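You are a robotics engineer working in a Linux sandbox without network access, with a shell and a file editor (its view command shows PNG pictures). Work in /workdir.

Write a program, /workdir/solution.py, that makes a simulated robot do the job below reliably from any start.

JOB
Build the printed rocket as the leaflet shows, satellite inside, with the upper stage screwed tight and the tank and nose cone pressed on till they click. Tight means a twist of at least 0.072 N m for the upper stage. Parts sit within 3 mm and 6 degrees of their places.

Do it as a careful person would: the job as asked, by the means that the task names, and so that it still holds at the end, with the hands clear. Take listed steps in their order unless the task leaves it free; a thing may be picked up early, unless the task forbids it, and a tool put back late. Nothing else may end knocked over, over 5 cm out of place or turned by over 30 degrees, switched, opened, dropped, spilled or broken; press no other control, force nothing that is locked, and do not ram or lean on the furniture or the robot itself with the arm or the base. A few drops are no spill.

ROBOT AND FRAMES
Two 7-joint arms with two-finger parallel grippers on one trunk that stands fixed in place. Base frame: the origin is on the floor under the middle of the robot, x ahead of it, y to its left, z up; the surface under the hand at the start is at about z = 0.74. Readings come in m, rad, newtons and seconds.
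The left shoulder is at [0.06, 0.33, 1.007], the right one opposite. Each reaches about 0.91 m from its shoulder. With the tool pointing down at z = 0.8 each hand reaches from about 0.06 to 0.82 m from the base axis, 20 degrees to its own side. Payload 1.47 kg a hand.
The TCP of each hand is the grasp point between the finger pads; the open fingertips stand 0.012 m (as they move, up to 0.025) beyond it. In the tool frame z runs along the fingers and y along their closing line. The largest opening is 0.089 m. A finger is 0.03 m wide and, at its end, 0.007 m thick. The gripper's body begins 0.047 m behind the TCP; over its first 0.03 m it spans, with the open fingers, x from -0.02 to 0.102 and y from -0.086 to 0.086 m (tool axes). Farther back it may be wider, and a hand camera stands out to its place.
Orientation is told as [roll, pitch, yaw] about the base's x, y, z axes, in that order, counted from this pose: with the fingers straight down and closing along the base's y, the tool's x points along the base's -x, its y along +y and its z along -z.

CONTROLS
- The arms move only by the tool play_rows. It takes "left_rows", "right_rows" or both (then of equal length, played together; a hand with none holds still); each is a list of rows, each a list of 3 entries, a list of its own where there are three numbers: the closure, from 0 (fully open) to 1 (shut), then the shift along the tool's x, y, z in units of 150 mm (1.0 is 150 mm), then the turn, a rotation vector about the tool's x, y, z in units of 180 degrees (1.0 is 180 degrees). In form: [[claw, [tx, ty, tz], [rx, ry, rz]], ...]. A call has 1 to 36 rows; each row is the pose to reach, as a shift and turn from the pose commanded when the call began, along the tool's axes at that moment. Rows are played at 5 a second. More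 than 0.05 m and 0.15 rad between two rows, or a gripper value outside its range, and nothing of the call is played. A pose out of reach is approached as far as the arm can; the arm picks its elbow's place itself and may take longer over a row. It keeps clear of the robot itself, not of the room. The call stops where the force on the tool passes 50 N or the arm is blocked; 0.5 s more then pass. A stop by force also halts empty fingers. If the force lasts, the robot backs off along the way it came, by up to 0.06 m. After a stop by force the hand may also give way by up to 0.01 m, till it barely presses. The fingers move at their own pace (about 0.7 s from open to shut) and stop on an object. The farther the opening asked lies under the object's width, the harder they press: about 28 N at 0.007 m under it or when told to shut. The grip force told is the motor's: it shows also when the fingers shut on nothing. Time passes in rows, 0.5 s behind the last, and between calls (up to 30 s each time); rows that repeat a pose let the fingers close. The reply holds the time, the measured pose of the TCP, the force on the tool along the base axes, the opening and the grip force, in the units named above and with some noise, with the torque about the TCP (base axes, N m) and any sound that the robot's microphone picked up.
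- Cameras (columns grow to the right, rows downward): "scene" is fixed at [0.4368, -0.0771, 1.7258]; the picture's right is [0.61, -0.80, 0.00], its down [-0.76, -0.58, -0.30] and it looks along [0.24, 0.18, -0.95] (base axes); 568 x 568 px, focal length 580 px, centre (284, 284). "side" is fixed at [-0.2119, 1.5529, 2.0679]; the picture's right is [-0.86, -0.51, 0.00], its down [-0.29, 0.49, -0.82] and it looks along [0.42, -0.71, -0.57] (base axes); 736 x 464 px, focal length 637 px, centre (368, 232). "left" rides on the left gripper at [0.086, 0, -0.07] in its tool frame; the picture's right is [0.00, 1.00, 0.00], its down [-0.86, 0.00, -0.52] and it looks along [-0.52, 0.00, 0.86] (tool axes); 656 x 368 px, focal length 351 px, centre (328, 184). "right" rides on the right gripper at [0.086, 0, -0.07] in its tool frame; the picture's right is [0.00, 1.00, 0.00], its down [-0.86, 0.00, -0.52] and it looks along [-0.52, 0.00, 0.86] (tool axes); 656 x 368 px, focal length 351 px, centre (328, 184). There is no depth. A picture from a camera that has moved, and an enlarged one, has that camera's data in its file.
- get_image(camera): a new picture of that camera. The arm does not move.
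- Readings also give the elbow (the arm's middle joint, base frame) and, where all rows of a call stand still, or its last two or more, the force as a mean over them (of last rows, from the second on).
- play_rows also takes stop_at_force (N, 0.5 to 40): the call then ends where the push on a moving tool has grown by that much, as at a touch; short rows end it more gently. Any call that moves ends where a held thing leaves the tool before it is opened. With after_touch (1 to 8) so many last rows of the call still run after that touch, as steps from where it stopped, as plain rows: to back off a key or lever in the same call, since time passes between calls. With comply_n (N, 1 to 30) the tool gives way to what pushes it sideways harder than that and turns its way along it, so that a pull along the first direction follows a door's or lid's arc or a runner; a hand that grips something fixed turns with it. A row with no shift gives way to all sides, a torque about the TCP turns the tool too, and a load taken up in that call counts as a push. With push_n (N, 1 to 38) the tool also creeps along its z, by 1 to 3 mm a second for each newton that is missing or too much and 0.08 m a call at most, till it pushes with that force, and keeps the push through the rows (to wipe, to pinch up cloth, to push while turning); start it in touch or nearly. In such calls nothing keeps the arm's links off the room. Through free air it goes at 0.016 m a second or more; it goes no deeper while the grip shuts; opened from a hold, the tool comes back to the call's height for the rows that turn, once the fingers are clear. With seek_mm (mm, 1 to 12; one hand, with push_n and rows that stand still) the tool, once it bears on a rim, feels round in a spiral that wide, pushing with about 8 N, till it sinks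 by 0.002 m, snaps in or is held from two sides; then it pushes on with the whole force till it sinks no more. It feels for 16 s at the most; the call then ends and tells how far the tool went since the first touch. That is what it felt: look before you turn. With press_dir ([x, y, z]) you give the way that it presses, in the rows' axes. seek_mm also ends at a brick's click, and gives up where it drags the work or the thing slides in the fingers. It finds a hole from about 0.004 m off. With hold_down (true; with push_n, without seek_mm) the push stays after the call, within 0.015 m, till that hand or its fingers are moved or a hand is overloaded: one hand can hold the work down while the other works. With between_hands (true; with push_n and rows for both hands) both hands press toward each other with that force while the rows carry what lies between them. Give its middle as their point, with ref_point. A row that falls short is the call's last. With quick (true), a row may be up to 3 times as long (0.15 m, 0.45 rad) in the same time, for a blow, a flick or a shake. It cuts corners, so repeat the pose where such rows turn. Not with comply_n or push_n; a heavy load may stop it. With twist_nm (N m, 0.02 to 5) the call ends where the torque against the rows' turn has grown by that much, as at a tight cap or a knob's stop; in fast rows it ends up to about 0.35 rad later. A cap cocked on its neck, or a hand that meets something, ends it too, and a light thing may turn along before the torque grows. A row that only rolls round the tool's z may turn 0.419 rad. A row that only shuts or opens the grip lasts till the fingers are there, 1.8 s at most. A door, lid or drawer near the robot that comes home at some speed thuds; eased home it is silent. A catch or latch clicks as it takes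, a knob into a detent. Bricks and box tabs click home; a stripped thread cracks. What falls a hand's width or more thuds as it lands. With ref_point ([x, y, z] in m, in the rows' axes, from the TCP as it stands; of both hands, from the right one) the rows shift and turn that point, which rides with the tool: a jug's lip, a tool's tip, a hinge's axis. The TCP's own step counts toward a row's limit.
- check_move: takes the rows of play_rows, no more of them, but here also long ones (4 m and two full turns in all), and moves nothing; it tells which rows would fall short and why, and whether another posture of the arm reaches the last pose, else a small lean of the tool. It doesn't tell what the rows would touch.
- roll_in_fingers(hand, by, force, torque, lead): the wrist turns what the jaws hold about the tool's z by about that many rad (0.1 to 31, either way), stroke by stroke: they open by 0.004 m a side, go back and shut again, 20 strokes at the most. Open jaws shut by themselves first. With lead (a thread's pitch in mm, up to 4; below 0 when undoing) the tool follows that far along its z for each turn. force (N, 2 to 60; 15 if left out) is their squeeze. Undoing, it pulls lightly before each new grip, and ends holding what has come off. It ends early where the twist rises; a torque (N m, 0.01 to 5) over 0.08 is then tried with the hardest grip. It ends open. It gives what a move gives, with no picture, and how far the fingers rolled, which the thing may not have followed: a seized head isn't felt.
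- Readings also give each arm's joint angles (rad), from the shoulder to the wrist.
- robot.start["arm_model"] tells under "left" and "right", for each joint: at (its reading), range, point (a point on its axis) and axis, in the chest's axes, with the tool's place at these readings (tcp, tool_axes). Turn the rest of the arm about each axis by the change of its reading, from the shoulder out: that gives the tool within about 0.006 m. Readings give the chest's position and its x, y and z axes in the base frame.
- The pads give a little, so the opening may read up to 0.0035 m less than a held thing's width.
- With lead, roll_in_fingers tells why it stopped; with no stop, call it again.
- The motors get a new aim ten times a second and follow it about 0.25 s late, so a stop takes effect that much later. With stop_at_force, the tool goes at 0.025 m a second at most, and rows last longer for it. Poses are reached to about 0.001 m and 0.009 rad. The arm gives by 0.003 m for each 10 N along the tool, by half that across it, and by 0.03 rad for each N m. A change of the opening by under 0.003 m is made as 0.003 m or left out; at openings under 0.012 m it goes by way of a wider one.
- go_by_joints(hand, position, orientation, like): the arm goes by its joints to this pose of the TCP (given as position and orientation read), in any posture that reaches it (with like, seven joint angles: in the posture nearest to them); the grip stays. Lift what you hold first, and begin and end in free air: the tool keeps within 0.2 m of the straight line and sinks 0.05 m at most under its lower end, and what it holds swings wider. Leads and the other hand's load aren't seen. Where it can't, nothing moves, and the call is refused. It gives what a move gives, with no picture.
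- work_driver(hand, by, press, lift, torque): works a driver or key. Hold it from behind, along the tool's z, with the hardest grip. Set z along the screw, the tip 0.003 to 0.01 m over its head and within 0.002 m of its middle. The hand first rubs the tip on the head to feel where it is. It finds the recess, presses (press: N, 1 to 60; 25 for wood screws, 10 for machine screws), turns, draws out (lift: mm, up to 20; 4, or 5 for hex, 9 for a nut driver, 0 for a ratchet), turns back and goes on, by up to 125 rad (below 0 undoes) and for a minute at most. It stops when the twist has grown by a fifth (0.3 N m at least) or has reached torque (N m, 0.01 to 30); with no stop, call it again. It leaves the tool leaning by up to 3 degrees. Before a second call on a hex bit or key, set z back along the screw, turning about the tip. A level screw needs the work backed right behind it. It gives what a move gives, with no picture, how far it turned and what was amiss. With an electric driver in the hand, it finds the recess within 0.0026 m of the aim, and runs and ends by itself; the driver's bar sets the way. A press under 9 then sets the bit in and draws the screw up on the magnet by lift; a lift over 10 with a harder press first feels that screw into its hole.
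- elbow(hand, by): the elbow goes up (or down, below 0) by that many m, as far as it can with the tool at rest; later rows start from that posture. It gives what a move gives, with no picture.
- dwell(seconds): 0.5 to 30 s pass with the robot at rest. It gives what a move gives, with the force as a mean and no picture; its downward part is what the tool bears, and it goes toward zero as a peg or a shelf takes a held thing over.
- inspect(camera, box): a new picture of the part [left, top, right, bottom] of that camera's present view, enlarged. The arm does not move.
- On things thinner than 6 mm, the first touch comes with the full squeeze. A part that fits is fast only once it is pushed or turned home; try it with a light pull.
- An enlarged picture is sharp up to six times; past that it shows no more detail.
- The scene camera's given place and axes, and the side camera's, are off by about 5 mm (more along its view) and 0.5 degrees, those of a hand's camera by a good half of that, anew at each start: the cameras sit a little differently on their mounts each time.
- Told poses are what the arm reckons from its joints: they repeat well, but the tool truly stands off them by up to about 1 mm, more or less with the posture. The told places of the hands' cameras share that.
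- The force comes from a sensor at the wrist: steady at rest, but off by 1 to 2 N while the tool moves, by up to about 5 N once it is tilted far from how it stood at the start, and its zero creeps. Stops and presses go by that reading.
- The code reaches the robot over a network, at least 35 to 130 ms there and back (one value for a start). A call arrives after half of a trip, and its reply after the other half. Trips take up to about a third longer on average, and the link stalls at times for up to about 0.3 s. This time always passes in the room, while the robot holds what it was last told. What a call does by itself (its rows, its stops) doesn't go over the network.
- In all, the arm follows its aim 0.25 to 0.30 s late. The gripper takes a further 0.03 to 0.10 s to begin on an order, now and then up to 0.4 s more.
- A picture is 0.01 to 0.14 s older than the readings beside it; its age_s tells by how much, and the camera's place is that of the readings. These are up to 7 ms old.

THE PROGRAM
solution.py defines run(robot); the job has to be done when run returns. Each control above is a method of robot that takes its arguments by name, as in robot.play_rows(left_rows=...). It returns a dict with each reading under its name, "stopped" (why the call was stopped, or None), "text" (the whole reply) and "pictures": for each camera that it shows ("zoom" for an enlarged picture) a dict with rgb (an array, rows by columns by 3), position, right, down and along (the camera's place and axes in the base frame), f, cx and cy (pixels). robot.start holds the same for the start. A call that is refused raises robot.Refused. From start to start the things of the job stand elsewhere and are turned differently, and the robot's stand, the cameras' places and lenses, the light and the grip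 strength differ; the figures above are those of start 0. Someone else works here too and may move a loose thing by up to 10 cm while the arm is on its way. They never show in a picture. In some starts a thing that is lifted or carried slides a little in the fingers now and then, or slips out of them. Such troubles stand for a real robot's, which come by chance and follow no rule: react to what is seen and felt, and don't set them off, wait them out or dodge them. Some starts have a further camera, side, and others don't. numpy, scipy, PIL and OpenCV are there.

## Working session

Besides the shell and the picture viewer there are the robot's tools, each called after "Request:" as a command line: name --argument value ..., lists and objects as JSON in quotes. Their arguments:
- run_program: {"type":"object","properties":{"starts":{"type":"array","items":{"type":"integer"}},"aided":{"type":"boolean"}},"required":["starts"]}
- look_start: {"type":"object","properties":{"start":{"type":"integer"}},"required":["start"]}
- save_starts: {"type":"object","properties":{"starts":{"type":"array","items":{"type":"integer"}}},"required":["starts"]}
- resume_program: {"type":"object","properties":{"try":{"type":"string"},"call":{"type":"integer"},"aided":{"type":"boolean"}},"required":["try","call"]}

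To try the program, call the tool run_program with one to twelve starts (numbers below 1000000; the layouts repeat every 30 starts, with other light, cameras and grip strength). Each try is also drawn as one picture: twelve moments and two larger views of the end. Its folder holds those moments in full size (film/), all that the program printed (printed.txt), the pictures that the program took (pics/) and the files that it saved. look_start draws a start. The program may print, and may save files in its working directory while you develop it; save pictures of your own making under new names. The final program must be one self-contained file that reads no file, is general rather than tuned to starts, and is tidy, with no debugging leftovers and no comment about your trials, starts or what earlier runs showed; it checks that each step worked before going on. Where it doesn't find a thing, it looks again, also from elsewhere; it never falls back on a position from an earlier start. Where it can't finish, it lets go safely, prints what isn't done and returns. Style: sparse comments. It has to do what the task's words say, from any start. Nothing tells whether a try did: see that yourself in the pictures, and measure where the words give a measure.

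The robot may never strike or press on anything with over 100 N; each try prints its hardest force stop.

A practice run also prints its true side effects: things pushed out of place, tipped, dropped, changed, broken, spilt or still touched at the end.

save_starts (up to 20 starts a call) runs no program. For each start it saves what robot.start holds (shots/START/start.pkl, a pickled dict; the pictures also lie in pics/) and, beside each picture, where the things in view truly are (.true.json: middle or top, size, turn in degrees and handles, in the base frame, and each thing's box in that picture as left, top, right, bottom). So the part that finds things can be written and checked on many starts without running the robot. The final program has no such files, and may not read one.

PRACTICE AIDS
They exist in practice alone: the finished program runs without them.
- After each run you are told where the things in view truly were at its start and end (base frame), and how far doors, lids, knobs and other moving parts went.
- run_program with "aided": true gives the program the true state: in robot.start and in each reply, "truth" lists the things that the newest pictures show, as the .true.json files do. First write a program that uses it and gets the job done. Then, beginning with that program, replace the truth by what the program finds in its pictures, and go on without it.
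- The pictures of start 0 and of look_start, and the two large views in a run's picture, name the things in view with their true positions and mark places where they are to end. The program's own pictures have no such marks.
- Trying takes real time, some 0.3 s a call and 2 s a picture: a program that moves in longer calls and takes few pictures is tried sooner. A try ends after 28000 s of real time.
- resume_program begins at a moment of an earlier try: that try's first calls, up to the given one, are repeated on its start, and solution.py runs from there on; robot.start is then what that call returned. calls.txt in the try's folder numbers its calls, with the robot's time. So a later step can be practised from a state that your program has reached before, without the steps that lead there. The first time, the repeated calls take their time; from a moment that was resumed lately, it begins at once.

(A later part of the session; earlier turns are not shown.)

```bash
cd /workdir && cp -r src src_bak5 && cat src/s0_head.py src/s1_geom.py src/s2_parts.py
```

```text
"""Builds the printed rocket: fins, tank, boosters, collar, upper stage, satellite, nose cone.

Parts are found by fitting their edge models to the pictures. The stand is drawn to where
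both hands reach it from above, and a part that lies is set upright by passing it from hand
to hand. Each part is measured in the fingers, felt into its place and checked there.
"""
from collections import namedtuple
from functools import cached_property, lru_cache
from heapq import heappop, heappush
from itertools import chain, islice, product

import cv2
import numpy as np
from scipy.optimize import least_squares
from scipy.spatial import ConvexHull, cKDTree
from scipy.spatial.transform import Rotation

MM, DEG = 1e-3, np.pi / 180
EX, EY, EZ = np.eye(3)
TABLE = 0.74
# ---------------------------------------------------------------- geometry

def rot(vector):
    return Rotation.from_rotvec(vector).as_matrix()


def rotvec(matrix):
    return Rotation.from_matrix(matrix).as_rotvec()


def pose(position=(0, 0, 0), axes=None):
    T = np.eye(4)
    T[:3, 3] = position
    if axes is not None:
        T[:3, :3] = axes
    return T


def frame(position, axes):
    return pose(position, Rotation.from_matrix(np.transpose(axes)).as_matrix())


def shift(x=0.0, y=0.0, z=0.0):
    return pose((x, y, z))


def turn(axis, angle):
    return pose(axes=rot(np.asarray(axis, float) * angle))


def inv(T):
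    return pose(-T[:3, :3].T @ T[:3, 3], T[:3, :3].T)


def apply(T, points):
    return np.asarray(points) @ T[:3, :3].T + T[:3, 3]


def from_twist(twist):
    return pose(twist[:3], rot(twist[3:]))


def to_twist(T):
    return np.r_[T[:3, 3], rotvec(T[:3, :3])]


def norm(v):
    return np.linalg.norm(v, axis=-1)


def unit(v):
    return np.asarray(v, float) / norm(v)


def wrap(angle, period=2 * np.pi):
    return (angle + period / 2) % period - period / 2


def bearing(v):
    return float(np.arctan2(v[1], v[0]))


def angle_between(a, b):
    return float(np.arccos(np.clip(unit(a) @ unit(b), -1, 1)))


def apart(A, B):
    """Distance and angle between two poses."""
    return norm(A[:3, 3] - B[:3, 3]), norm(rotvec(A[:3, :3].T @ B[:3, :3]))


def swing(a, b):
    """The smallest turn that takes direction a to direction b."""
    axis = np.cross(a, b)
    return turn(axis / (norm(axis) + 1e-12), angle_between(a, b))


def turned_about(point, R, T):
    return pose(point) @ R @ pose(-np.asarray(point)) @ T


def upright(T):
    """The pose set level on the table."""
    return shift(T[0, 3], T[1, 3], TABLE) @ turn(EZ, bearing(T[:3, 0]))


# ---------------------------------------------------------------- meshes

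Shell = namedtuple('Shell', 'rings stripes seams', defaults=((), ()))


class Mesh:
    """Closed shells lofted through rings of points (mm). Stripes show as edges, seams never do."""

    def __init__(self, *shells):
        self.shells = shells
        vertices, faces, ring_of, stripes, seams = [], [], [], [], []
        for shell in shells:
            first, n = len(vertices), len(shell.rings[0])
            vertices.extend(np.concatenate(shell.rings))
            index = first + np.arange(len(shell.rings) * n).reshape(-1, n)
            faces += [list(index[0, ::-1]), list(index[-1])]
            for low, high in zip(index, index[1:]):
                faces += [[low[i - 1], low[i], high[i], high[i - 1]] for i in range(n)]
            ring_of.extend(np.repeat(index[:, 0], n))
            stripes += [index[k, 0] for k in shell.stripes]
            seams += [index[k, 0] for k in shell.seams]
        self.vertices = np.array(vertices) * MM
        self.sides = np.array([(f[i - 1], f[i]) for f in faces for i in range(len(f))])
        self.side_face = np.array([k for k, f in enumerate(faces) for _ in f])
        self.anchors = self.vertices[[f[0] for f in faces]]
        normals = np.zeros((len(faces), 3))
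        np.add.at(normals, self.side_face, np.cross(*self.vertices[self.sides.T]))
        self.normals = normals / (norm(normals)[:, None] + 1e-15)
        order = np.lexsort(np.sort(self.sides, axis=1).T)
        self.edges = self.sides[order[::2]]
        self.edge_faces = self.side_face[order].reshape(-1, 2)
        a, b = np.array(ring_of)[self.edges.T]
        bend = np.einsum('ij,ij->i', *self.normals[self.edge_faces.T])
        along = np.diff(self.vertices[self.edges], axis=1)[:, 0]
        convex = np.einsum('ij,ij->i', np.cross(*self.normals[self.edge_faces.T]), along) > 0
        self.creased = (convex & (bend < np.cos(38 * DEG))) | ((a == b) & np.isin(a, stripes))
        self.shown = ~((a == b) & np.isin(a, seams))
        self.middle = (self.vertices.min(0) + self.vertices.max(0)) / 2
        self.radius = norm(self.vertices - self.middle).max()

    @cached_property
    def points(self):
        """Points along all edges, a few millimetres apart."""
        ends = self.vertices[self.edges]
        points = np.concatenate([np.linspace(a, b, int(norm(b - a) / 0.002) + 2) for a, b in ends])
        return points[np.unique(np.floor(points / 0.003), axis=0, return_index=True)[1]]

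    def joined(self, other, T):
        """This mesh with another one set at a pose."""
        return Mesh(*self.shells, *[shell._replace(rings=apply(T, np.array(shell.rings) * MM) / MM) for shell in other.shells])

    def outline(self, eye):
        """The edges that face an eye point, each with its outer side: 1 or -1 on the contour, 0 on a crease."""
        front = np.einsum('ij,ij->i', self.normals, eye - self.anchors) > 0
        a, b = front[self.edge_faces.T]
        seen = self.shown & ((a != b) | (self.creased & a & b))
        return self.edges[seen], (1 * a - b)[seen]

    def hides(self, T, points):
        """Which camera-frame points lie behind the mesh, T being its pose in the camera."""
        vertices = apply(T, self.vertices)
        hidden = np.zeros(len(points), bool)
        if vertices[:, 2].min() < 0.005:
            return hidden
        flat, q = vertices[:, :2] / vertices[:, 2:], points[:, :2] / points[:, 2:]
        near = np.flatnonzero(((q > flat.min(0)) & (q < flat.max(0))).all(axis=1))
        if not len(near):
            return hidden
        normals = self.normals @ T[:3, :3].T
        offsets = np.einsum('ij,ij->i', normals, apply(T, self.anchors))
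        facing = offsets[self.side_face] < 0
        a, b = flat[self.sides[facing].T].astype(np.float32)
        front, starts = np.unique(self.side_face[facing], return_index=True)
        x, y = q[near].T.astype(np.float32)[:, :, None]
        slope = (b[:, 0] - a[:, 0]) / (b[:, 1] - a[:, 1] + 1e-12)
        crossed = ((a[:, 1] > y) != (b[:, 1] > y)) & (x < a[:, 0] + (y - a[:, 1]) * slope)
        inside = np.logical_xor.reduceat(crossed, starts, axis=1)
        height = points[near] @ normals[front].T - offsets[front]
        hidden[near] = (inside & (height < -0.05 * MM)).any(axis=1)
        return hidden


def lathe(profile, n=36, x=0, y=0, **marks):
    a = np.arange(n) * 2 * np.pi / n
    return Shell([np.c_[x + r * np.cos(a), y + r * np.sin(a), np.full(n, z)] for r, z in profile], **marks)


def loft(*levels, **marks):
    return Shell([np.c_[np.array(outline, float), np.full(len(outline), z)] for outline, z in levels], **marks)


def rectangle(x0, x1, y0, y1):
    return [(x0, y0), (x1, y0), (x1, y1), (x0, y1)]


def block(x0, x1, y0, y1, z0, z1):
    return loft((rectangle(x0, x1, y0, y1), z0), (rectangle(x0, x1, y0, y1), z1))
# ---------------------------------------------------------------- the kit

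def slotted(*angles):
    """Cross-section of a 48 mm body with T-slots."""
    outline, gap, span = [], np.arcsin(2.35 / 24), 2 * np.pi / len(angles)
    slot = np.array([18.9 - 2.35j, 18.9 - 4.35j, 15 - 4.35j, 15 + 4.35j, 18.9 + 4.35j, 18.9 + 2.35j])
    arc = 24 * np.exp(1j * np.linspace(gap, span - gap, 40 // len(angles)))
    for angle in angles:
        outline.extend(np.r_[slot, arc] * np.exp(1j * angle * DEG))
    return np.c_[np.real(outline), np.imag(outline)]


def rail(back, z0, z1):
    """The head of a T-rail, tapered at its lower end."""
    head = rectangle(back, back + 3.2, -4, 4)
    return loft((rectangle(back + 0.8, back + 2.4, -2.8, 2.8), z0), (head, z0 + 3), (head, z1))


def rounded(half_x, half_y, radius):
    arc = np.linspace(0, np.pi / 2, 6)
    return [(sx * (half_x - radius) + radius * np.cos(a), sy * (half_y - radius) + radius * np.sin(a))
            for k, (sx, sy) in enumerate([(1, 1), (-1, 1), (-1, -1), (1, -1)]) for a in arc + k * np.pi / 2]


# A way to grip: a point of the part (mm) that lies `depth` behind the fingertips, the width there,
# the tool's spins about the part's z and pitches about the closing line (degrees), the opening to
# ask for (a hard grip would ride up a tapered part), and a slant of it all about the part's y.
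Hold = namedtuple('Hold', 'point depth width spins pitches shut slant', defaults=(0, 0))
ALL_ROUND, FROM_TOP, FROM_SIDE = range(0, 360, 10), (0, -8, 8, -16, 16, -26, 26), range(-70, -190, -11)


class Kind:
    """A sort of thing. `period` is the turn about its z after which it looks the same, 0 if round."""

    def __init__(self, name, mesh, colours, period, rests=(), holds=(), passes=()):
        self.name, self.mesh, self.colours, self.period = name, mesh, colours, period
        self.rests = [turn(EY, tilt * DEG) @ turn(EZ, spin * DEG) for tilt, spin in ((0, 0), *rests)]
        self.holds, self.passes = holds, passes


STAND = Kind('stand', Mesh(
    lathe([(64.9, 0), (64.9, 11)], n=72, seams=(0,)), loft((slotted(45, 135, 225, 315), 27), (slotted(45, 135, 225, 315), 74)),
    loft((rectangle(-10, 10, -6, 6), 74), (rectangle(-10, 10, -6, 6), 84), (rectangle(-8.5, 8.5, -4.5, 4.5), 86))),
    ('black',), np.pi, holds=[Hold((0, 0, 60), 17, 48, (0, 90, 180, 270), FROM_TOP)])
FIN = Kind('fin', Mesh(
    Shell([np.array([(x, y, z) for x, z in [(1.6, 0), (47, 0), (47, 14.5), (19, 41), (9.7, 45), (1.6, 45)]]) for y in (2, -2)]),
    rail(0, 0, 45)),
    ('red',), 2 * np.pi, rests=[(90, 87), (90, -87), (-90, 0), (136.6, 0)],
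    holds=[Hold((28.5, 0, 32), 10, 4, (0,), (0, 8, 16))],
    passes=[*[Hold(point, 2, width, (90, 270), (-90,), slant=slant + half_turn) for half_turn in (0, 180)
              for point, width, slant in [((23.5, 0, 4), 47, 0), ((23.5, 0, 13), 47, 0), ((23.5, 0, -5), 47, 0),
                                          ((4, 0, 22.5), 45, 90), ((-6, 0, 22.5), 45, 90), ((14.7, 0, 15.5), 43, -46.6)]],
            Hold((32, 0, 1), 12, 4, (0, 180), (90, -90)), Hold((30, 0, 10), 0, 4, (0, 180), (135, -135, 180)),
            Hold((8, 0, 10), 0, 8, (0, 180), (-90, -113, -137, -160, 90, 113, 137, 160))])
BOOSTER = Kind('booster', Mesh(
    lathe([(10, 0), (10, 10), (10, 16), (10, 68), (7, 76), (2, 82)], n=24, stripes=(1, 2)),
    rail(-19.65, 36, 75), block(-18, -7, -2, 2, 36, 75)),
    ('white',), 2 * np.pi, rests=[(90, 108), (90, -108)],
    holds=[Hold((7, 0, 62), 12, 20, (0,), FROM_TOP)], passes=[Hold((0, 0, 18), 7, 20, ALL_ROUND, FROM_SIDE)])
TANK = Kind('tank', Mesh(
    lathe([(24, 0), (24, 20)], seams=(1,)), loft((slotted(0, 180), 20), (slotted(0, 180), 60), seams=(0,)),
    lathe([(8, 60), (8, 81), (6.3, 83.9)], n=24)),
    ('orange',), np.pi, rests=[(90, 0)],
    holds=[Hold((0, 0, 44), 14, 48, ALL_ROUND, FROM_TOP)], passes=[Hold((0, 0, 20), 10, 48, ALL_ROUND, FROM_SIDE)])
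COLLAR = Kind('collar', Mesh(
    lathe([(8.35, 0), (24, 0), (18.65, 12), (9.2, 12), (8.35, 11.2), (8.35, 0.1)], stripes=(0,))),
    ('black',), 0, rests=[(180, 0)],
    holds=[Hold((0, 0, 2), 1.4, 46, ALL_ROUND, FROM_TOP[:5], shut=40.5)], passes=[Hold((0, 0, 0), 6, 47, ALL_ROUND, (-180,))])
UPPER = Kind('upper stage', Mesh(
    lathe([(19, 0), (19, 18), (19, 24.4), (19, 32), (15.4, 32), (15.4, 39.2), (14.6, 40), (9.2, 40), (8.35, 39.2),
           (8.35, 32)], stripes=(1, 2))),
    ('white', 'blue'), 0, rests=[(90, 0), (180, 0)],
    holds=[Hold((0, 0, 24), 10, 38, ALL_ROUND, (0,))], passes=[Hold((0, 0, 10), 8, 38, ALL_ROUND, FROM_SIDE)])
SATELLITE = Kind('satellite', Mesh(
    lathe([(7.9, 0), (7.9, 9.1), (7.9, 16.1), (7.9, 18.2), (5, 21.9), (0.3, 24)], n=24, stripes=(1, 2))),
    ('yellow', 'blue'), 0, rests=[(90, 0)],
    holds=[Hold((0, 0, 18), 5, 16, ALL_ROUND, FROM_TOP[:3])], passes=[Hold((0, 0, -7), 6, 16, ALL_ROUND, (-90,))])
CONE = Kind('nose cone', Mesh(
    lathe([(15.9, 20), (15.9, 0.8), (16.7, 0), (19, 0), (19, 26), (17.3, 35.9), (13.5, 45), (6.8, 54.8), (0.85, 59)])),
    ('red',), 0, rests=[(90, 0), (101, 0), (112, 0)],
    holds=[Hold((0, 0, 20), 9, 38, ALL_ROUND, FROM_TOP)], passes=[Hold((0, 0, 12), 8, 38, ALL_ROUND, FROM_SIDE)])
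TRAY = Kind('tray', Mesh(loft((rounded(117.5, 107.5, 9), 0), (rounded(117.5, 107.5, 9), 14), seams=(0,))), ('grey',), np.pi)
SECTION_TRAY = Mesh(loft(*[(rounded(119.5 - wall, 109.5 - wall, 11 - wall), z)
                           for wall, z in ((0, 0), (0, 14), (3, 14), (3, 4))], seams=(0, 3)))
FIN_TRAY = Mesh(*SECTION_TRAY.shells,
                *[block(x, x + 3.2, y - 10, y + 10, 4, 12.5) for x in (-67.5, -59.7, 16.5, 24.3) for y in (-59, 31)],
                *[lathe([(13.5, 4), (13.5, 12), (10.5, 12), (10.5, 4.1)], 24, 80, y) for y in (-45, 45)])
KIT = {FIN: 4, TANK: 1, BOOSTER: 2, COLLAR: 1, UPPER: 1, SATELLITE: 1, CONE: 1}
TRAY_FLOOR = 4 * MM


class Thing:
    def __init__(self, kind, T, quality=0.0, mesh=None):
        self.kind, self.mesh, self.T, self.quality = kind, mesh or kind.mesh, T, quality
        self.examined = False

    @property
    def middle(self):
        return apply(self.T, self.mesh.middle)

    @property
    def tilt(self):
        return angle_between(self.T[:3, 2], EZ)


# One step of the leaflet: the part, its places on the stand, and the heights above its place (mm)
# at which it is clear of everything, at which it enters, and at which it rests until it is fastened.
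Step = namedtuple('Step', 'kind seats clear entry rest')


def seats(angles, radius, height):
    return [turn(EZ, a * DEG) @ shift(radius * MM, 0, height * MM) for a in angles]


STEPS = [
    *[Step(FIN, seats([a], 15.35, 28), 46, 46, 0) for a in (45, 135, 225, 315)],
    Step(TANK, seats((0, 180), 0, 74), 12, 12, 0.7),
    *[Step(BOOSTER, seats([a], 35, 58), 40, 40, 0) for a in (0, 180)],
    Step(COLLAR, seats(ALL_ROUND, 0, 134), 24, 24, 0),
    Step(UPPER, seats(ALL_ROUND, 0, 146), 12, 12, 6),
    Step(SATELLITE, seats(ALL_ROUND, 0, 178), 8, 8, 0),
    Step(CONE, seats(ALL_ROUND, 0, 178), 24, 8, 0.5)]


def hover_over(step):
    """Where a part waits before it goes in, seen from its seat."""
    return shift(x=6 * MM * (step.kind in (FIN, BOOSTER)), z=(step.clear + 10) * MM)
```

```bash
cd /workdir && cat src/s3_vision.py
```

```text
# ---------------------------------------------------------------- vision

SWELL = 0.5


def ramp(x, low, high):
    return np.clip((x - low) / (high - low), 0, 1)


class View:
    """A picture with its camera. `blockers` are (mesh, pose) pairs that may hide things."""

    def __init__(self, picture, correction=np.eye(4), blockers=()):
        self.T = frame(picture['position'], [picture[k] for k in ('right', 'down', 'along')]) @ correction
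        self.f, self.centre = float(picture['f']), np.array([picture['cx'], picture['cy']]) - 0.5
        self.rgb = np.asarray(picture['rgb'], np.float32) + 4
        self.size = np.array(self.rgb.shape[1::-1])
        self.tone = cv2.GaussianBlur(np.sqrt(self.rgb), (0, 0), 0.9)
        self.grain = np.median(norm(self.tone[:, 2:] - self.tone[:, :-2])) / 2
        self.blockers = list(blockers)

    @cached_property
    def colours(self):
        """How much each pixel looks like each colour of the kit."""
        r, g, b = np.log(cv2.GaussianBlur(self.rgb, (0, 0), 0.7)).transpose(2, 0, 1)
        light, warmth = b - np.median(b), r - b - np.percentile(r - b, 70)
        plain = ramp(np.abs(r - b - 0.2), 0.7, 0.5)
        return {'red': ramp(r - g, 0.5, 0.8) * ramp(g - b, 0.7, 0.45),
                'orange': ramp(r - g, 0.4, 0.6) * ramp(g - b, 0.45, 0.7),
                'yellow': ramp(r - g, 0.6, 0.45) * ramp(g - b, 0.7, 1.0),
                'blue': ramp(b - r, 0.3, 0.6),
                'white': ramp(light, 0.1, 0.35) * plain,
                'black': ramp(light, -0.4, -0.7) * plain,
                'grey': ramp(warmth, -0.1, -0.2) * ramp(np.abs(light + 0.15), 0.6, 0.4) * plain}

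    @cached_property
    def ridges(self):
        """Sharp edges as two channels that tell their direction, modulo a half turn. Soft shadows drop out."""
        dy, dx = np.gradient(self.tone, axis=(0, 1))
        doubled = ((dx + 1j * dy) ** 2).sum(axis=2)
        slope = np.sqrt(np.abs(doubled)).astype(np.float32)
        sharp = slope - cv2.morphologyEx(slope, cv2.MORPH_OPEN, np.ones((5, 5)))
        doubled *= ramp(sharp, self.grain, self.grain + 0.3) / (slope ** 2 + 1e-9)
        return np.dstack([doubled.real, doubled.imag]).astype(np.float32)

    def stain(self, kind):
        return np.max([self.colours[c] for c in kind.colours], axis=0).astype(np.float32)

    def pixels(self, local):
        return local[..., :2] / np.maximum(local[..., 2:], 0.005) * self.f + self.centre

    def project(self, points):
        return self.pixels(apply(inv(self.T), points))

    def shows(self, px, margin=3):
        return ((px > margin) & (px < self.size - 1 - margin)).all(axis=-1)

    def scale(self, point):
        """Pixels per metre at a point."""
        return self.f / max(0.02, apply(inv(self.T), point)[2])

    def window(self, point, radius):
        """The box of pixels, shaped like the picture, that holds a ball around a point."""
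        half = np.minimum(max(31, radius * self.scale(point)) * self.size / self.size[1], self.size / 2)
        px = np.clip(self.project(point), half, self.size - half)
        return [int(v) for v in np.r_[px - half, px + half]]

    def ground(self, px, z):
        ray = self.T[:3, :3] @ np.r_[(px - self.centre) / self.f, 1]
        return self.T[:3, 3] + ray * (z - self.T[2, 3]) / min(ray[2], -1e-3)

    def silhouette(self, points, T):
        return cv2.convexHull(self.project(apply(T, points)).astype(np.float32))[:, 0]

    def outline(self, mesh, T, density, others=()):
        """Visible edge points of a mesh (in its own frame), their normals in the picture and their outer sides."""
        M = inv(self.T) @ T
        edges, outer = mesh.outline(inv(M)[:3, 3])
        a, b = self.pixels(apply(M, mesh.vertices))[edges.T]
        length = norm(b - a) * ((np.maximum(a, b) > 0) & (np.minimum(a, b) < self.size)).all(axis=1) + 1e-9
        ends = np.cumsum(length)
        spacing = max(min(150, mesh.radius * self.scale(apply(T, mesh.middle))) / density, ends[-1] / 3000)
        s = np.arange(spacing / 2, ends[-1], spacing)
        k = np.searchsorted(ends, s)
        t = ((ends[k] - s) / length[k])[:, None]
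        points = mesh.vertices[edges[k, 0]] * t + mesh.vertices[edges[k, 1]] * (1 - t)
        normals = (b - a)[k, ::-1] * (-1, 1) / length[k, None]
        local = apply(M, points)
        seen = self.shows(self.pixels(local)) & (local[:, 2] > 0.02)
        for other, U in [(mesh, T), *self.blockers, *others]:
            seen[seen] = ~other.hides(inv(self.T) @ U, local[seen])
        return points[seen], normals[seen], outer[k[seen]]

    def share_seen(self, thing, others=()):
        local = apply(inv(self.T) @ thing.T, thing.mesh.points[::5])
        seen = self.shows(self.pixels(local))
        for other, U in [*self.blockers, *others]:
            seen &= ~other.hides(inv(self.T) @ U, local)
        return seen.mean()

    def edges(self, px, normals, reach):
        """Distance along each normal to the nearest clear edge, and how clear that edge is."""
        s = np.arange(-int(2 * reach) - 5, int(2 * reach) + 6)
        grid, along = px[:, None] + s[:, None] * normals[:, None], normals[:, None, ::-1] * (-1, 1)
        profile = np.mean([cv2.remap(self.tone, (grid + o * along).astype(np.float32), None, cv2.INTER_LINEAR,
                                     borderMode=cv2.BORDER_REPLICATE) for o in range(-2, 3)], axis=0)
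        slope = norm(profile[:, 2:] - profile[:, :-2]) / 2
        left, mid, right, s = slope[:, 2:-4], slope[:, 3:-3], slope[:, 4:-2], s[4:-4]
        sharp = mid - np.minimum(slope[:, :-6], slope[:, 6:])
        clear = ramp(sharp, self.grain, self.grain + 0.2 + 0.05 * reach) * (mid >= right) * (mid > left)
        best = np.arange(len(px)), (clear * np.exp(-0.5 * (s / reach) ** 2)).argmax(axis=1)
        between = 0.5 * (left - right)[best] / np.minimum((left - 2 * mid + right)[best], -1e-6)
        return s[best[1]] + np.clip(between, -0.5, 0.5), clear[best]


def agreement(view, mesh, T, others=(), tolerance=0.25 * MM):
    """For each visible edge point of a mesh, how well the picture bears it out (0 to 1)."""
    points, normals, _ = view.outline(mesh, T, 45, others)
    if len(points) < 25:
        return np.zeros(25)
    slack = max(0.7, tolerance * view.scale(apply(T, mesh.middle)))
    offset, clear = view.edges(view.project(apply(T, points)), normals, slack)
    return ramp(clear, 0, 0.6) * np.exp(-0.5 * (offset / slack) ** 2)


def evidence(view, mesh, T, others=(), tolerance=0.25 * MM):
    """A measure for rival poses, which unlike the mean agreement does not favour one that shows few edges."""
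    return (agreement(view, mesh, T, others, tolerance) - 0.3).sum()


def misfit(view, mesh, T, pivot, others, reach):
    """For each edge point: how it moves with the pose, how far off the picture's edge is, and its weight."""
    points, normals, outer = view.outline(mesh, T, 50, others)
    if len(points) < 25:
        return np.zeros((0, 7)), np.zeros(0), np.zeros(0)
    within = max(1.0, max(0.25 * MM, reach) * view.scale(pivot[:3, 3]))
    M = inv(view.T) @ pivot
    arms = apply(inv(pivot) @ T, points)
    local = apply(M, arms)
    offset, clear = view.edges(view.pixels(local), normals, within)
    slope = np.c_[normals, -(normals * local[:, :2]).sum(1) / local[:, 2]] * view.f / local[:, 2:] @ M[:3, :3]
    return np.c_[slope, np.cross(arms, slope), outer], offset, clear / (1 + (offset / (0.6 * within)) ** 2) / within ** 2


def fit(views, mesh, T, spread, axes=np.eye(3), others=(), reach=3 * MM):
    """Refines a pose on the edges in one picture, or in a list of them.

    `spread` tells how far off the given pose may be: mm along and degrees about `axes`.
    Shading and blur make a contour look a little wide or narrow, which is fitted along.
    """
    views = views if isinstance(views, list) else [views]
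    expected, pivot = T, pose(apply(T, mesh.middle), axes)
    stiffness = 1 / np.r_[spread * np.repeat([MM, DEG], 3), SWELL] ** 2
    for step in range(12):
        J, offset, weight = map(np.concatenate, zip(*[misfit(v, mesh, T, pivot, others, reach * 0.7 ** step) for v in views]))
        if not len(J):
            break
        drift = np.r_[to_twist(inv(pivot) @ T @ inv(expected) @ pivot), 0]
        change = np.linalg.solve(J.T @ (J * weight[:, None]) + np.diag(stiffness),
                                 J.T @ (weight * offset) - stiffness * drift)
        T = pivot @ from_twist(change[:6]) @ inv(pivot) @ T
    return T


def match(view, mesh, poses, reach, stain, others=()):
    """Slides each pose across the picture; returns (score, pose) pairs, the best first."""
    middle = apply(poses[0], mesh.middle)
    cell = np.clip(mesh.radius / 32, 0.7 * MM, 2.5 * MM)
    zoom, half, play = 1 / (cell * view.scale(middle)), int(1.3 * mesh.radius / cell) + 4, int(reach / cell) + 1
    origin = view.project(middle)
    ridges = cv2.GaussianBlur(view.ridges, (0, 0), 1 / zoom) * np.hypot(1, 0.7 / zoom)
    features = cv2.warpAffine(np.dstack([ridges, stain]),
                              np.c_[np.eye(2) * zoom, half + play - origin * zoom], (2 * (half + play) + 1,) * 2)
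    found = []
    for T in poses:
        points, normals, _ = view.outline(mesh, T, 20, others)
        if len(points) < 15:
            continue
        template = np.zeros((2 * half + 1, 2 * half + 1, 3), np.float32)
        u, v = np.clip(np.round((view.project(apply(T, points)) - origin) * zoom + half), 0, 2 * half).astype(int).T
        wanted = (normals @ (1, 1j)) ** 2 / len(points)
        np.add.at(template[..., :2], (v, u), np.c_[wanted.real, wanted.imag])
        hull = np.round((view.silhouette(mesh.vertices, T) - origin) * zoom + half).astype(np.int32)
        inside = cv2.fillConvexPoly(np.zeros(template.shape[:2], np.float32), hull, 1)
        around = cv2.dilate(inside, np.ones((7, 7))) - inside
        template[..., 2] = 0.5 * (inside / max(1, inside.sum()) - around / max(1, around.sum()))
        _, score, _, place = cv2.minMaxLoc(cv2.matchTemplate(features.astype(np.float32), template, cv2.TM_CCORR))
        centre = apply(T, mesh.middle)
        moved = view.ground(view.project(centre) + (np.array(place) - play) / zoom, centre[2]) - centre
        found.append((score, pose(moved) @ T))
    return sorted(found, key=lambda f: -f[0])


def best_spin(view, kind, T, others=()):
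    """The pose turned about its axis to where a round body's slots, key or rail fit best."""
    span = 32 if kind is BOOSTER else 88
    return max((T @ turn(EZ, a * DEG) for a in range(-span, span + 1, 4)),
               key=lambda U: evidence(view, kind.mesh, U, others, 0.6 * MM))


def set_on(point, mesh, T):
    """The pose shifted so that the mesh rests on a point of the floor."""
    return pose(point - np.r_[apply(T, mesh.middle)[:2], apply(T, mesh.vertices)[:, 2].min()]) @ T


def resting_poses(kind, rest, point):
    yaws = [0] if abs(rest[2, 2]) > 0.99 else np.arange(0, 360, 12)
    yaws = {TRAY: np.arange(0, 180, 4), FIN: np.arange(0, 360, 10), BOOSTER: np.arange(0, 360, 12)}.get(kind, yaws)
    return [set_on(point, kind.mesh, turn(EZ, yaw * DEG) @ rest) for yaw in yaws]


def settle(view, kind, T, others=(), level=2.0, mesh=None):
    """Fits a resting thing from a close guess; `level` tells how well its height is known (mm)."""
    mesh, tilt = mesh or kind.mesh, 0.2 * level if abs(T[2, 2]) > 0.995 else 4
    spread = (10, 10, level, tilt, tilt, 15)
    T = fit(view, mesh, T, spread, others=others, reach=np.clip(mesh.radius / 20, 2.5 * MM, 5 * MM))
    if mesh in (STAND.mesh, TANK.mesh, BOOSTER.mesh):
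        T = fit(view, mesh, best_spin(view, kind, T, others), spread, others=others, reach=1.5 * MM)
    return Thing(kind, T, agreement(view, mesh, T, others).mean(), mesh)


def contrast(view, thing, stain):
    """How much more of its colour there is inside a thing's outline than around it."""
    hull = view.silhouette(thing.mesh.vertices, thing.T)
    inside = cv2.fillConvexPoly(np.zeros(stain.shape, np.uint8), np.round(hull).astype(np.int32), 1)
    around = cv2.dilate(inside, np.ones((9, 9))) - cv2.dilate(inside, np.ones((3, 3)))
    return (stain * inside).sum() / max(inside.sum(), cv2.contourArea(hull), 1) - cv2.mean(stain, around)[0]


def identify(view, kind, point, others, stain):
    """The likeliest pose of a thing near a point of the floor, with its score."""
    guesses = [guess for rest in kind.rests for guess in
               match(view, kind.mesh, resting_poses(kind, rest, point), 0.8 * kind.mesh.radius, stain, others)[:2]]
    top = max([score for score, _ in guesses], default=0)
    things = [settle(view, kind, T, others) for score, T in guesses if score > max(0.45, 0.8 * top)]
    rated = [(t.quality + 0.4 * min(0.6, contrast(view, t, stain)) + 0.1 * (t.tilt < 0.1), t)
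             for t in things if view.share_seen(t, others) > 0.45]
    rivals = [pair for pair in rated if pair[0] > max(score for score, _ in rated) - 0.15]
    return max(rivals, default=(0, None),
               key=lambda pair: evidence(view, kind.mesh, pair[1].T, others) * (1.25 if pair[1].tilt < 0.1 else 1))


def detect(view, counts, area, floor, known=()):
    """Finds up to so many things of each kind within an area (x0, x1, y0, y1) of the table."""
    rays = np.dstack([*np.meshgrid(*[(np.arange(n) - c) / view.f for n, c in zip(view.size, view.centre)]),
                      np.ones(view.size[::-1])]) @ view.T[:3, :3].T
    x, y, _ = (view.T[:3, 3] + rays * (TABLE + 0.03 - view.T[2, 3]) / np.minimum(rays[..., 2:], -1e-3)).transpose(2, 0, 1)
    free = ((x > area[0]) & (x < area[1]) & (y > area[2]) & (y < area[3])).astype(np.float32)
    others, found = [(thing.mesh, thing.T) for thing in known], []

    def blank(image, thing):
        for shell in thing.mesh.shells[thing.kind is STAND:]:
            cv2.fillConvexPoly(image, np.round(view.silhouette(np.concatenate(shell.rings) * MM, thing.T)).astype(np.int32), 0)

    for thing in known:
        blank(free, thing)
    scale = view.scale(view.ground(view.size / 2, TABLE))
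    for kind, count in counts.items():
        stain, radius, rated = view.stain(kind), kind.mesh.radius * scale, []
        left, surround = stain * free, cv2.blur(stain, (int(3 * radius),) * 2)
        edged = ramp(cv2.blur(norm(view.ridges) * free, (int(radius) + 1,) * 2) * radius, 0, 3) if kind is not TRAY else 1
        for _ in range(30 if kind is COLLAR else count + 4):
            _, strength, _, px = cv2.minMaxLoc((cv2.blur(left, (int(0.5 * radius) + 1,) * 2) - surround) * edged)
            if strength < {COLLAR: 0.05, FIN: 0.15, BOOSTER: 0.15, UPPER: 0.15}.get(kind, 0.3) or sum(score > 0.9 for score, _ in rated) == count:
                break
            cv2.circle(left, px, int(0.7 * radius), 0, -1)
            point = view.ground(np.array(px), TABLE + kind.mesh.middle[2])
            score, thing = identify(view, kind, np.r_[point[:2], floor(point)], others, stain)
            if score > 0.75 and all(norm(thing.middle - t.middle) > 0.6 * kind.mesh.radius for _, t in rated):
                blank(left, thing)
                rated.append((score, thing))
        for _, thing in sorted(rated, key=lambda pair: -pair[0])[:count]:
            found.append(thing)
            if kind is not TRAY:
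                others.append((thing.mesh, thing.T))
                blank(free, thing)
    return found


def tangent_planes(view, thing, neighbours):
    """Planes (normal, offset) through the camera that touch the patch of a thing's colour near its place."""
    mask = (view.stain(thing.kind) > 0.5).astype(np.uint8)
    for other in neighbours:
        if other.kind.colours[0] == thing.kind.colours[0]:
            cv2.fillConvexPoly(mask, np.round(view.silhouette(other.mesh.vertices, other.T)).astype(np.int32), 0)
    _, labels = cv2.connectedComponents(cv2.morphologyEx(mask, cv2.MORPH_OPEN, np.ones((3, 3))))
    px, label = np.argwhere(labels)[:, ::-1], labels[labels > 0]
    radii = norm(px - view.project(thing.middle)) / view.scale(thing.middle) / thing.mesh.radius
    px = px[np.isin(label, label[radii < 0.8]) & (radii < 2.2)]
    if len(px) < 30:
        return np.zeros((0, 4))
    angles = np.arange(16) * np.pi / 8
    outward = np.c_[np.cos(angles), np.sin(angles)]
    normals = np.c_[outward, -((px - view.centre) @ outward.T).max(axis=0) / view.f] @ view.T[:3, :3].T
    normals /= norm(normals)[:, None]
    return np.c_[normals, normals @ view.T[:3, 3]]


def poses_between(planes, mesh, count=10):
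    """Distinct poses, of any orientation, in which a mesh just fits between planes."""
    normals, offsets = planes[:, :3], planes[:, 3]
    turns = Rotation.random(8000, 0).as_matrix()
    corners = mesh.vertices[::len(mesh.vertices) // 80 + 1]
    room = offsets - np.array([(normals @ R @ corners.T).max(axis=1) for R in turns])
    places = room @ np.linalg.pinv(normals).T
    excess = places @ normals.T - room
    poses = []
    for k in np.argsort(np.abs(np.minimum(excess, 4 * MM)).sum(axis=1))[:300]:
        T = pose(places[k], turns[k])
        if len(poses) < count and all(apart(T, U)[1] > 25 * DEG for U in poses):
            poses.append(T)
    return poses


def pose_from_all_sides(views, thing, neighbours, others):
    """The pose that several pictures bear out best, and how well they do."""
    mesh, planes = thing.mesh, np.concatenate([tangent_planes(view, thing, neighbours) for view in views])
    guesses = [thing.T, *(poses_between(planes, mesh) if len(planes) > 16 else [])]
    poses = [fit(views, mesh, T, (5, 5, 5, 12, 12, 12), others=others, reach=4 * MM) for T in guesses]
    T = max(poses, key=lambda T: sum(evidence(view, mesh, T, others) for view in views))
    return T, np.median([agreement(view, mesh, T, others).mean() for view in views])


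def mount_error(views, sightings):
    """A hand camera's offset on its mount, from poses of the stand as seen from several sides."""
    points = STAND.mesh.vertices[::25]
    first = sightings[0]

    def residuals(x):
        stand = pose((first[0, 3] + x[6], first[1, 3] + x[7], TABLE)) @ turn(EZ, bearing(first[:3, 0]) + x[8])
        misses = [apply(view.T @ from_twist(x[:6]) @ inv(view.T) @ T @ turn(EZ, np.pi * (T[:3, 0] @ first[:3, 0] < 0)), points)
                  - apply(stand, points) for view, T in zip(views, sightings)]
        return np.r_[np.ravel(misses) / MM, x[:3] / (4 * MM), x[3:6] / (0.4 * DEG)]

    return from_twist(least_squares(residuals, np.zeros(9), x_scale=MM).x[:6])
```

```bash
cd /workdir && cat src/s4_arm.py src/s5_plan.py
```

```text
# ---------------------------------------------------------------- arms

DOWN = pose(axes=np.diag([-1.0, 1.0, -1.0]))
OPEN = 0.0888


class Setback(Exception):
    """A step did not work out; the robot is fit to go on."""


def fingertip(width):
    """How far the fingertips stand beyond the TCP; they swing forward as they close."""
    return np.sqrt(0.055 ** 2 - (width / 2 - 0.009) ** 2) - 0.030


@lru_cache(None)
def gripper(width_mm):
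    """Boxes (x0, x1, y0, y1, z0, z1 in mm) around the hand, those of the fingers first."""
    half, tip = width_mm / 2, fingertip(width_mm * MM) / MM
    finger = [(16, half, half + 7, tip - 40, tip), (9, half, half + 14, tip - 42, tip - 9),
              (14, half, half + 19, -55, tip - 40), (7, half, half + 32, -75, tip - 49),
              (7, half, 54 + 0.39 * width_mm, -75, tip - 60)]
    return [(-x, x, *sorted((s * y0, s * y1)), z0, z1) for x, y0, y1, z0, z1 in finger for s in (1, -1)] + [
        (-28, 28, -53, 53, -100, -47), (-39, 39, -53, 53, -200, -85),
        (30, 114, -13, 13, -130, -67), (-59, -30, -18, 18, -121, -83)]


@lru_cache(None)
def finger_mesh(width_mm):
    return Mesh(*[block(*box) for box in gripper(width_mm)[:6]])


@lru_cache(None)
def gripper_points(width_mm):
    grids = [product(*[np.linspace(a, b, int((b - a) / 9) + 2) for a, b in np.reshape(box, (3, 2))])
             for box in gripper(width_mm)]
    return np.array([point for grid in grids for point in grid]) * MM


class Chain:
    """One arm's kinematics, from the model that the robot tells."""

    def __init__(self, model, chest):
        self.at, self.limits = np.array(model['at']), np.array(model['range'])
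        self.points = apply(chest, model['point'])
        self.axes = np.array([unit(a) for a in model['axis']]) @ chest[:3, :3].T
        self.tool = chest @ frame(model['tcp'], model['tool_axes'])
        self.shoulder = self.points[0]
        self.side = np.sign(self.shoulder[1])

    def forward(self, q):
        """The tool's pose, and each joint's place and axis."""
        R, t = np.eye(3), np.zeros(3)
        points, axes = np.empty((7, 3)), np.empty((7, 3))
        for i, step in enumerate(rot(self.axes * (q - self.at)[:, None])):
            points[i], axes[i] = R @ self.points[i] + t, R @ self.axes[i]
            R = R @ step
            t = points[i] - R @ self.points[i]
        return pose(t, R) @ self.tool, points, axes

    def solve(self, T, seed):
        """Joint angles for a pose, with the third joint left as in the seed; None if out of range."""
        q, free = np.array(seed, float), [0, 1, 3, 4, 5, 6]
        for _ in range(25):
            now, points, axes = self.forward(q)
            error = np.r_[T[:3, 3] - now[:3, 3], 0.3 * rotvec(T[:3, :3] @ now[:3, :3].T)]
            if np.abs(error).max() < 2e-4:
                q = wrap(q)
                margin = min((q - self.limits[:, 0]).min(), (self.limits[:, 1] - q).min())
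                return q if margin > 0.1 and q[3] > 0.6 else None
            J = np.c_[np.cross(axes, now[:3, 3] - points), 0.3 * axes][free].T
            step = J.T @ np.linalg.solve(J @ J.T + 1e-4 * np.eye(6), error)
            q[free] += step / max(1.0, np.abs(step).max() / 0.6)
        return None

    def postures(self, T):
        """Elbow-up postures that reach a pose, the plainest first."""
        wrist = apply(T, (0, 0, -0.247)) - self.shoulder
        if not 0.18 < norm(wrist) < 0.73:
            return
        for swivel in (0.0, -0.6, 0.6, -1.1, 1.1):
            seed = np.array([-self.side * bearing(wrist), 0.5, swivel, 1.6, 0, 1.1, 0])
            seed[6] = -self.side * bearing(self.forward(seed)[0][:3, :3].T @ T[:3, 0])
            q = self.solve(T, seed)
            if q is not None:
                yield q

    def reaches(self, *poses):
        """A posture for the first pose from which the others are a short move away, or None."""
        for q in self.postures(poses[0]):
            rest = [self.solve(T, q) for T in poses[1:]]
            if all(other is not None and np.abs(other - q).max() < 1.0 for other in rest):
                return q
        return None


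class Arm:
    def __init__(self, robot, readings, name):
        self.robot, self.readings, self.name = robot, readings, name
        self.chain = Chain(readings['arm_model'][name], frame(readings['chest position'], readings['chest axes']))
        self.aim, self.claw = self.T, 0.0
        self.lens = View(robot.start['pictures'][name])
        self.mount = inv(self.T) @ self.lens.T
        self.correction, self.calibrated = np.eye(4), False
        self.load, self.grasp, self.grip_width = None, None, 0.0
        self.parked, self.clicked = False, False

    def reading(self, what):
        return np.array(self.readings[f'{self.name}_{what}'], float)

    @property
    def T(self):
        axes = Rotation.from_euler('xyz', self.reading('orientation')).as_matrix()
        return pose(self.reading('position'), axes) @ DOWN

    @property
    def joints(self):
        return self.reading('joint angles')

    @property
    def width(self):
        return float(np.clip(self.reading('width'), 0, OPEN))

    @property
    def holding(self):
        return self.load is not None and self.width > max(0.45 * self.grip_width, (1 - self.claw) * OPEN + 1.5 * MM)

    @property
    def held(self):
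        """The load as a thing in the room. `grasp` is the tool's pose in the load's frame."""
        return Thing(self.load, self.T @ inv(self.grasp))

    def call(self, control, **arguments):
        try:
            reply = getattr(self.robot, control)(**arguments)
        except self.robot.Refused as refusal:
            raise Setback(f'{control} was refused: {refusal}') from refusal
        self.readings.update({k: v for k, v in reply.items() if k.startswith(('left_', 'right_'))})
        self.clicked |= any(sound in str(reply.get('heard')) for sound in ('snap', 'click'))
        return reply

    def arrived(self, reply, target):
        """Keeps track of the commanded pose, from which rows are counted, and of the load."""
        self.parked = False
        miss = to_twist(inv(target) @ self.T)
        self.aim = self.T if reply['stopped'] or norm(miss[:3]) > 3 * MM else target @ from_twist(miss / 2)
        if self.load and not self.holding:
            kind, self.load = self.load, None
            raise Setback(f'the {kind.name} slipped out of the fingers')
        return reply

    def follow(self, poses, **options):
        """Moves the tool through poses, one a row."""
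        twists = [to_twist(inv(self.aim) @ T) for T in poses]
        rows = [[self.claw, list(twist[:3] / 0.15), list(twist[3:] / np.pi)] for twist in twists]
        return self.arrived(self.call('play_rows', **{f'{self.name}_rows': rows}, **options), poses[-1])

    def glide(self, target, step=0.03, rest=0, **options):
        """Moves the tool in a straight line, `step` metres a row."""
        twist = to_twist(inv(self.aim) @ target)
        count = int(min(36 - rest, max(norm(twist[:3]) / step, norm(twist[3:]) / 0.12) + 0.999)) or 1
        shares = [*np.arange(1, count + 1) / count, *[1] * rest]
        return self.follow([self.aim @ from_twist(twist * share) for share in shares], **options)

    def rise(self, height, **options):
        return self.glide(shift(z=height) @ self.aim, **options)

    def swing_to(self, q, splits=2):
        """Goes by the joints to a posture, in shorter legs where the robot refuses the whole way."""
        target = self.chain.forward(q)[0]
        orientation = Rotation.from_matrix((target @ DOWN)[:3, :3]).as_euler('xyz')
        try:
            reply = self.call('go_by_joints', hand=self.name, position=list(target[:3, 3]),
                              orientation=list(orientation), like=list(q))
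        except Setback:
            if not splits:
                raise
            reply = self.swing_to((self.joints + q) / 2, splits - 1)
            return reply if reply['stopped'] else self.swing_to(q, splits - 1)
        return self.arrived(reply, target)

    def set_width(self, width):
        self.claw = float(np.clip(1 - width / OPEN, 0, 1))
        return self.call('play_rows', **{f'{self.name}_rows': [[self.claw, [0, 0, 0], [0, 0, 0]]]})

    def look(self, point=None, radius=0.0):
        """A picture from the hand's camera, enlarged around a point if one is given."""
        if point is None:
            picture = self.call('get_image', camera=self.name)['pictures'][self.name]
        else:
            self.lens.T = self.T @ self.mount @ self.correction
            picture = self.call('inspect', camera=self.name, box=self.lens.window(point, radius))['pictures']['zoom']
        return View(picture, self.correction, [(finger_mesh(round(self.width / MM)), self.T)])
# ---------------------------------------------------------------- planning

WALL = -0.61


def floor_level(things, points):
    """The height of the table, tray floor or stand's foot under points."""
    level = np.full(np.shape(points)[:-1], TABLE)
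    for thing in things:
        if thing.kind in (TRAY, STAND):
            local = np.abs(apply(inv(thing.T), points)[..., :2])
            on = (local < (0.12, 0.11)).all(axis=-1) if thing.kind is TRAY else norm(local) < 0.065
            level = np.where(on, TABLE + (TRAY_FLOOR if thing.kind is TRAY else 11 * MM), level)
    return level


class Space:
    """What a hand has to keep clear of: things, the floor, the leaflet leaning back behind the trays, the wall."""

    def __init__(self, things, back, extra=(), slack=0.0):
        self.things, self.back, self.extra, self.slack = things, back, extra, slack
        self.points = np.concatenate([[(9, 9, 9)], *[apply(t.T, t.mesh.points) for t in things], *extra])
        self.tree = cKDTree(self.points)

    def above_floor(self, points):
        return (points[:, 2] - floor_level(self.things, points)).min()

    def inside(self, points):
        leaflet = (self.back - points[:, 0]) * np.cos(28 * DEG) + (points[:, 2] - TABLE) * np.sin(28 * DEG)
        return min(leaflet.min(), points[:, 1].min() - WALL)

    def hand_gaps(self, T, width):
        """The hand's distance from the nearest obstacle and from the floor."""
        boxes = np.reshape(gripper(round(width / MM)), (-1, 3, 2)) * MM
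        corners = apply(T, boxes[:, range(3), list(product((0, 1), repeat=3))].reshape(-1, 3))
        local = apply(inv(T), self.points[norm(self.points - apply(T, (0, 0, -0.06))) < 0.16])[:, None]
        outside = np.maximum(np.maximum(boxes[..., 0] - local, local - boxes[..., 1]), 0)
        nearest = np.sqrt((outside ** 2).sum(axis=2).min(initial=1.0))
        return min(nearest - self.slack, self.inside(corners)), self.above_floor(corners)

    def load_gap(self, mesh, T):
        points = apply(T, mesh.points[::3])
        return min(self.tree.query(points, distance_upper_bound=0.05)[0].min(),
                   self.above_floor(points), self.inside(points))

    def gap(self, arm, q, width):
        """The least clearance of arm, hand and load in a posture."""
        T, joints, _ = arm.chain.forward(q)
        limb = np.r_[np.linspace(joints[3], joints[5], 8), np.linspace(joints[5], joints[6], 4)]
        gaps = [self.tree.query(limb)[0].min(), self.above_floor(limb), self.inside(limb)]
        gaps = [min(gaps) - 0.065, *self.hand_gaps(T, width)]
        return min(gaps + [self.load_gap(arm.load.mesh, T @ inv(arm.grasp))] if arm.load else gaps)


def raised(chain, q, z):
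    """The posture with the tool lifted to a height, drawn in toward the shoulder where it has to be."""
    T = chain.forward(q)[0]
    if T[2, 3] > z - 5 * MM:
        return q
    inward = unit((chain.shoulder - T[:3, 3]) * (1, 1, 0))
    for draw in np.arange(0, 0.15, 0.02):
        lifted = chain.solve(pose(inward * draw + EZ * (z - T[2, 3])) @ T, q)
        if lifted is not None and np.abs(lifted - q).max() < 1.5:
            return lifted
    return q


def route(arm, goal, space, margin=12 * MM):
    """Postures that lead to a goal posture over the lowest clear path, or None."""
    start, width = arm.joints, arm.width
    ends = [(arm.chain.forward(q)[0][:3, 3], space.gap(arm, q, width)) for q in (start, goal)]

    def clear(q):
        here = arm.chain.forward(q)[0][:3, 3]
        needed = min(margin, *[gap - 0.3 * abs(gap) + 0.1 * norm((here - place)[:2]) for place, gap in ends])
        return space.gap(arm, q, width) >= needed

    low = min(place[2] for place, _ in ends)
    for lift in (0, 0.02, 0.04, 0.06, 0.09, 0.12, 0.16, 0.2, 0.25):
        path = [start, raised(arm.chain, start, low + lift), raised(arm.chain, goal, low + lift), goal]
        legs = [(a, b) for a, b in zip(path, path[1:]) if a is not b]
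        if all(clear(q) for a, b in legs for q in np.linspace(a, b, int(norm((b - a)[:6]) * 30 + abs(b - a)[6] * 7) + 3)[1:-1]):
            return [b for _, b in legs]
    return None


Grasp = namedtuple('Grasp', 'cost G hold opening')


@lru_cache(None)
def grasp_poses(*holds):
    return [(hold, pose(np.array(hold.point) * MM) @ turn(EY, hold.slant * DEG) @ turn(EZ, spin * DEG) @ DOWN
             @ turn(EY, pitch * DEG) @ shift(z=hold.depth * MM - fingertip(hold.width * MM)))
            for hold in holds for spin, pitch in product(hold.spins, hold.pitches)]


def drag_poses(thing):
    """Ways to set the fingertips on top of a low thing; astride a round one, so that it slides rather than rolls."""
    flat = thing.kind in (FIN, COLLAR)
    width = 0 if flat else 0.7 * thing.kind.holds[0].width
    spins = range(0, 360, 30) if flat else (0, 180) if abs(thing.T[2, 2]) < 0.5 else ()
    top = apply(thing.T, thing.mesh.middle * (flat, flat, 1))
    top[2] = apply(thing.T, thing.mesh.vertices)[:, 2].max() - 0.2 * width * MM
    for spin, pitch in product(spins, (0, -17, 17, -34, 34)):
        T = pose(top) @ turn(EZ, bearing(thing.T[:3, 2]) + spin * DEG) @ DOWN @ turn(EY, pitch * DEG)
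        yield Hold(None, 0, width, (), ()), inv(thing.T) @ T @ shift(14 * MM * np.sign(pitch), 0, -fingertip(width * MM))


def grasps(arm, thing, poses, space, down=-EZ):
    """Grasps of a thing that have room for the hand and point about `down`, the most convenient first."""
    options = []
    for hold, G in poses:
        T = thing.T @ G
        tilt = angle_between(T[:3, 2], down)
        for spare in (14 * MM, 7 * MM) if tilt < 36 * DEG else ():
            opening = hold.width * MM + spare
            gap, height = space.hand_gaps(T, opening)
            if gap > 1.2 * MM and height > -1.5 * MM:
                gap = min(gap, *[space.hand_gaps(T @ shift(z=-back), opening)[0] for back in (0.02, 0.045)])
                outward = unit((T[:3, 3] - arm.chain.shoulder)[:2])
                cost = (tilt / (12 * DEG) + 8 * MM / (gap + 0.1 * MM) + 4 * MM / spare
                        + 0.4 * apart(T, arm.T)[1] + 2 * ramp(-T[:2, 0] @ outward, 0.7, 1))
                if gap > 1.2 * MM:
                    options.append(Grasp(cost, G, hold, opening))
    return sorted(options, key=lambda grasp: grasp.cost)


def choose_grasp(arm, thing, poses, space, usable, down=-EZ):
    """A grasp that is usable for what follows, and the posture from which the hand comes in; or None."""
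    whole, alone = Space([*space.things, thing], space.back, space.extra), Space([thing], 9)
    for grasp in grasps(arm, thing, poses, space, down)[:60]:
        T = thing.T @ grasp.G
        hovers = (T @ shift(z=-back) for back in np.arange(0.04, 0.11, 0.01))
        hover = next((H for H in hovers if min(*whole.hand_gaps(H, grasp.opening), alone.hand_gaps(H, 0)[0]) > 12 * MM), None)
        q = None if hover is None else arm.chain.reaches(hover, T, shift(z=0.025) @ T)
        if q is not None and whole.gap(arm, q, grasp.opening) > 8 * MM and usable(arm, grasp.G, grasp.hold.width * MM):
            return grasp, q
    return None


def slides(arms, thing, space, cell=5 * MM):
    """Ways for a thing to slide to where the fingers have room round it, the easiest first; each is a list of shifts."""
    corners = apply(thing.T, thing.mesh.vertices)
    low, z = corners[:, 2].min(), space.points[:, 2]
    near = (z > low + 2 * MM) & (z < max(corners[:, 2].max(), low + 15 * MM)) & (norm(space.points - thing.middle) < 0.18)
    sides = ConvexHull(corners[:, :2]).equations
    outside = space.points[near, :2] @ sides[:, :2].T + sides[:, 2]
    up = max((rest[2, :3] for rest in thing.kind.rests), key=lambda up: up @ thing.T[2, :3])
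    settled, ways_to_grip = swing(thing.T[:3, :3] @ up, EZ) @ thing.T, grasp_poses(*thing.kind.holds, *thing.kind.passes)

    @lru_cache(None)
    def gap(i, j):
        return (outside - sides[:, :2] @ (i, j) * cell).max(axis=1).min(initial=1)

    def roomy(point):
        moved = Thing(thing.kind, set_on(np.r_[point[:2], floor_level(space.things, point)], thing.mesh, settled))
        tools = [(moved.T @ grasp.G, grasp.opening) for grasp in grasps(arms[0], moved, ways_to_grip, space)[:8]]
        return any(T[2, 2] < -0.95 and space.hand_gaps(T, opening)[0] > 4 * MM
                   and any(arm.chain.reaches(T) is not None for arm in arms) for T, opening in tools)

    queue, reached = [(0, [(0, 0)])], {(0, 0)}
    while queue:
        cost, way = heappop(queue)
        i, j = way[-1]
        if len(way) > 2 and (i + j) % 2 == 0 and gap(i, j) > 2 * MM and roomy(thing.middle + (i * cell, j * cell, 0)):
            yield [shift(i * cell, j * cell) for i, j in way[1:]]
        for step in product((i - 1, i, i + 1), (j - 1, j, j + 1)) if len(way) < 24 else ():
            if step not in reached and gap(*step) > min(gap(i, j), 1.5 * MM) - 0.5 * MM:
                reached.add(step)
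                heappush(queue, (cost + np.hypot(step[0] - i, step[1] - j) + 2 * (gap(*step) < 3 * MM), way + [step]))
```

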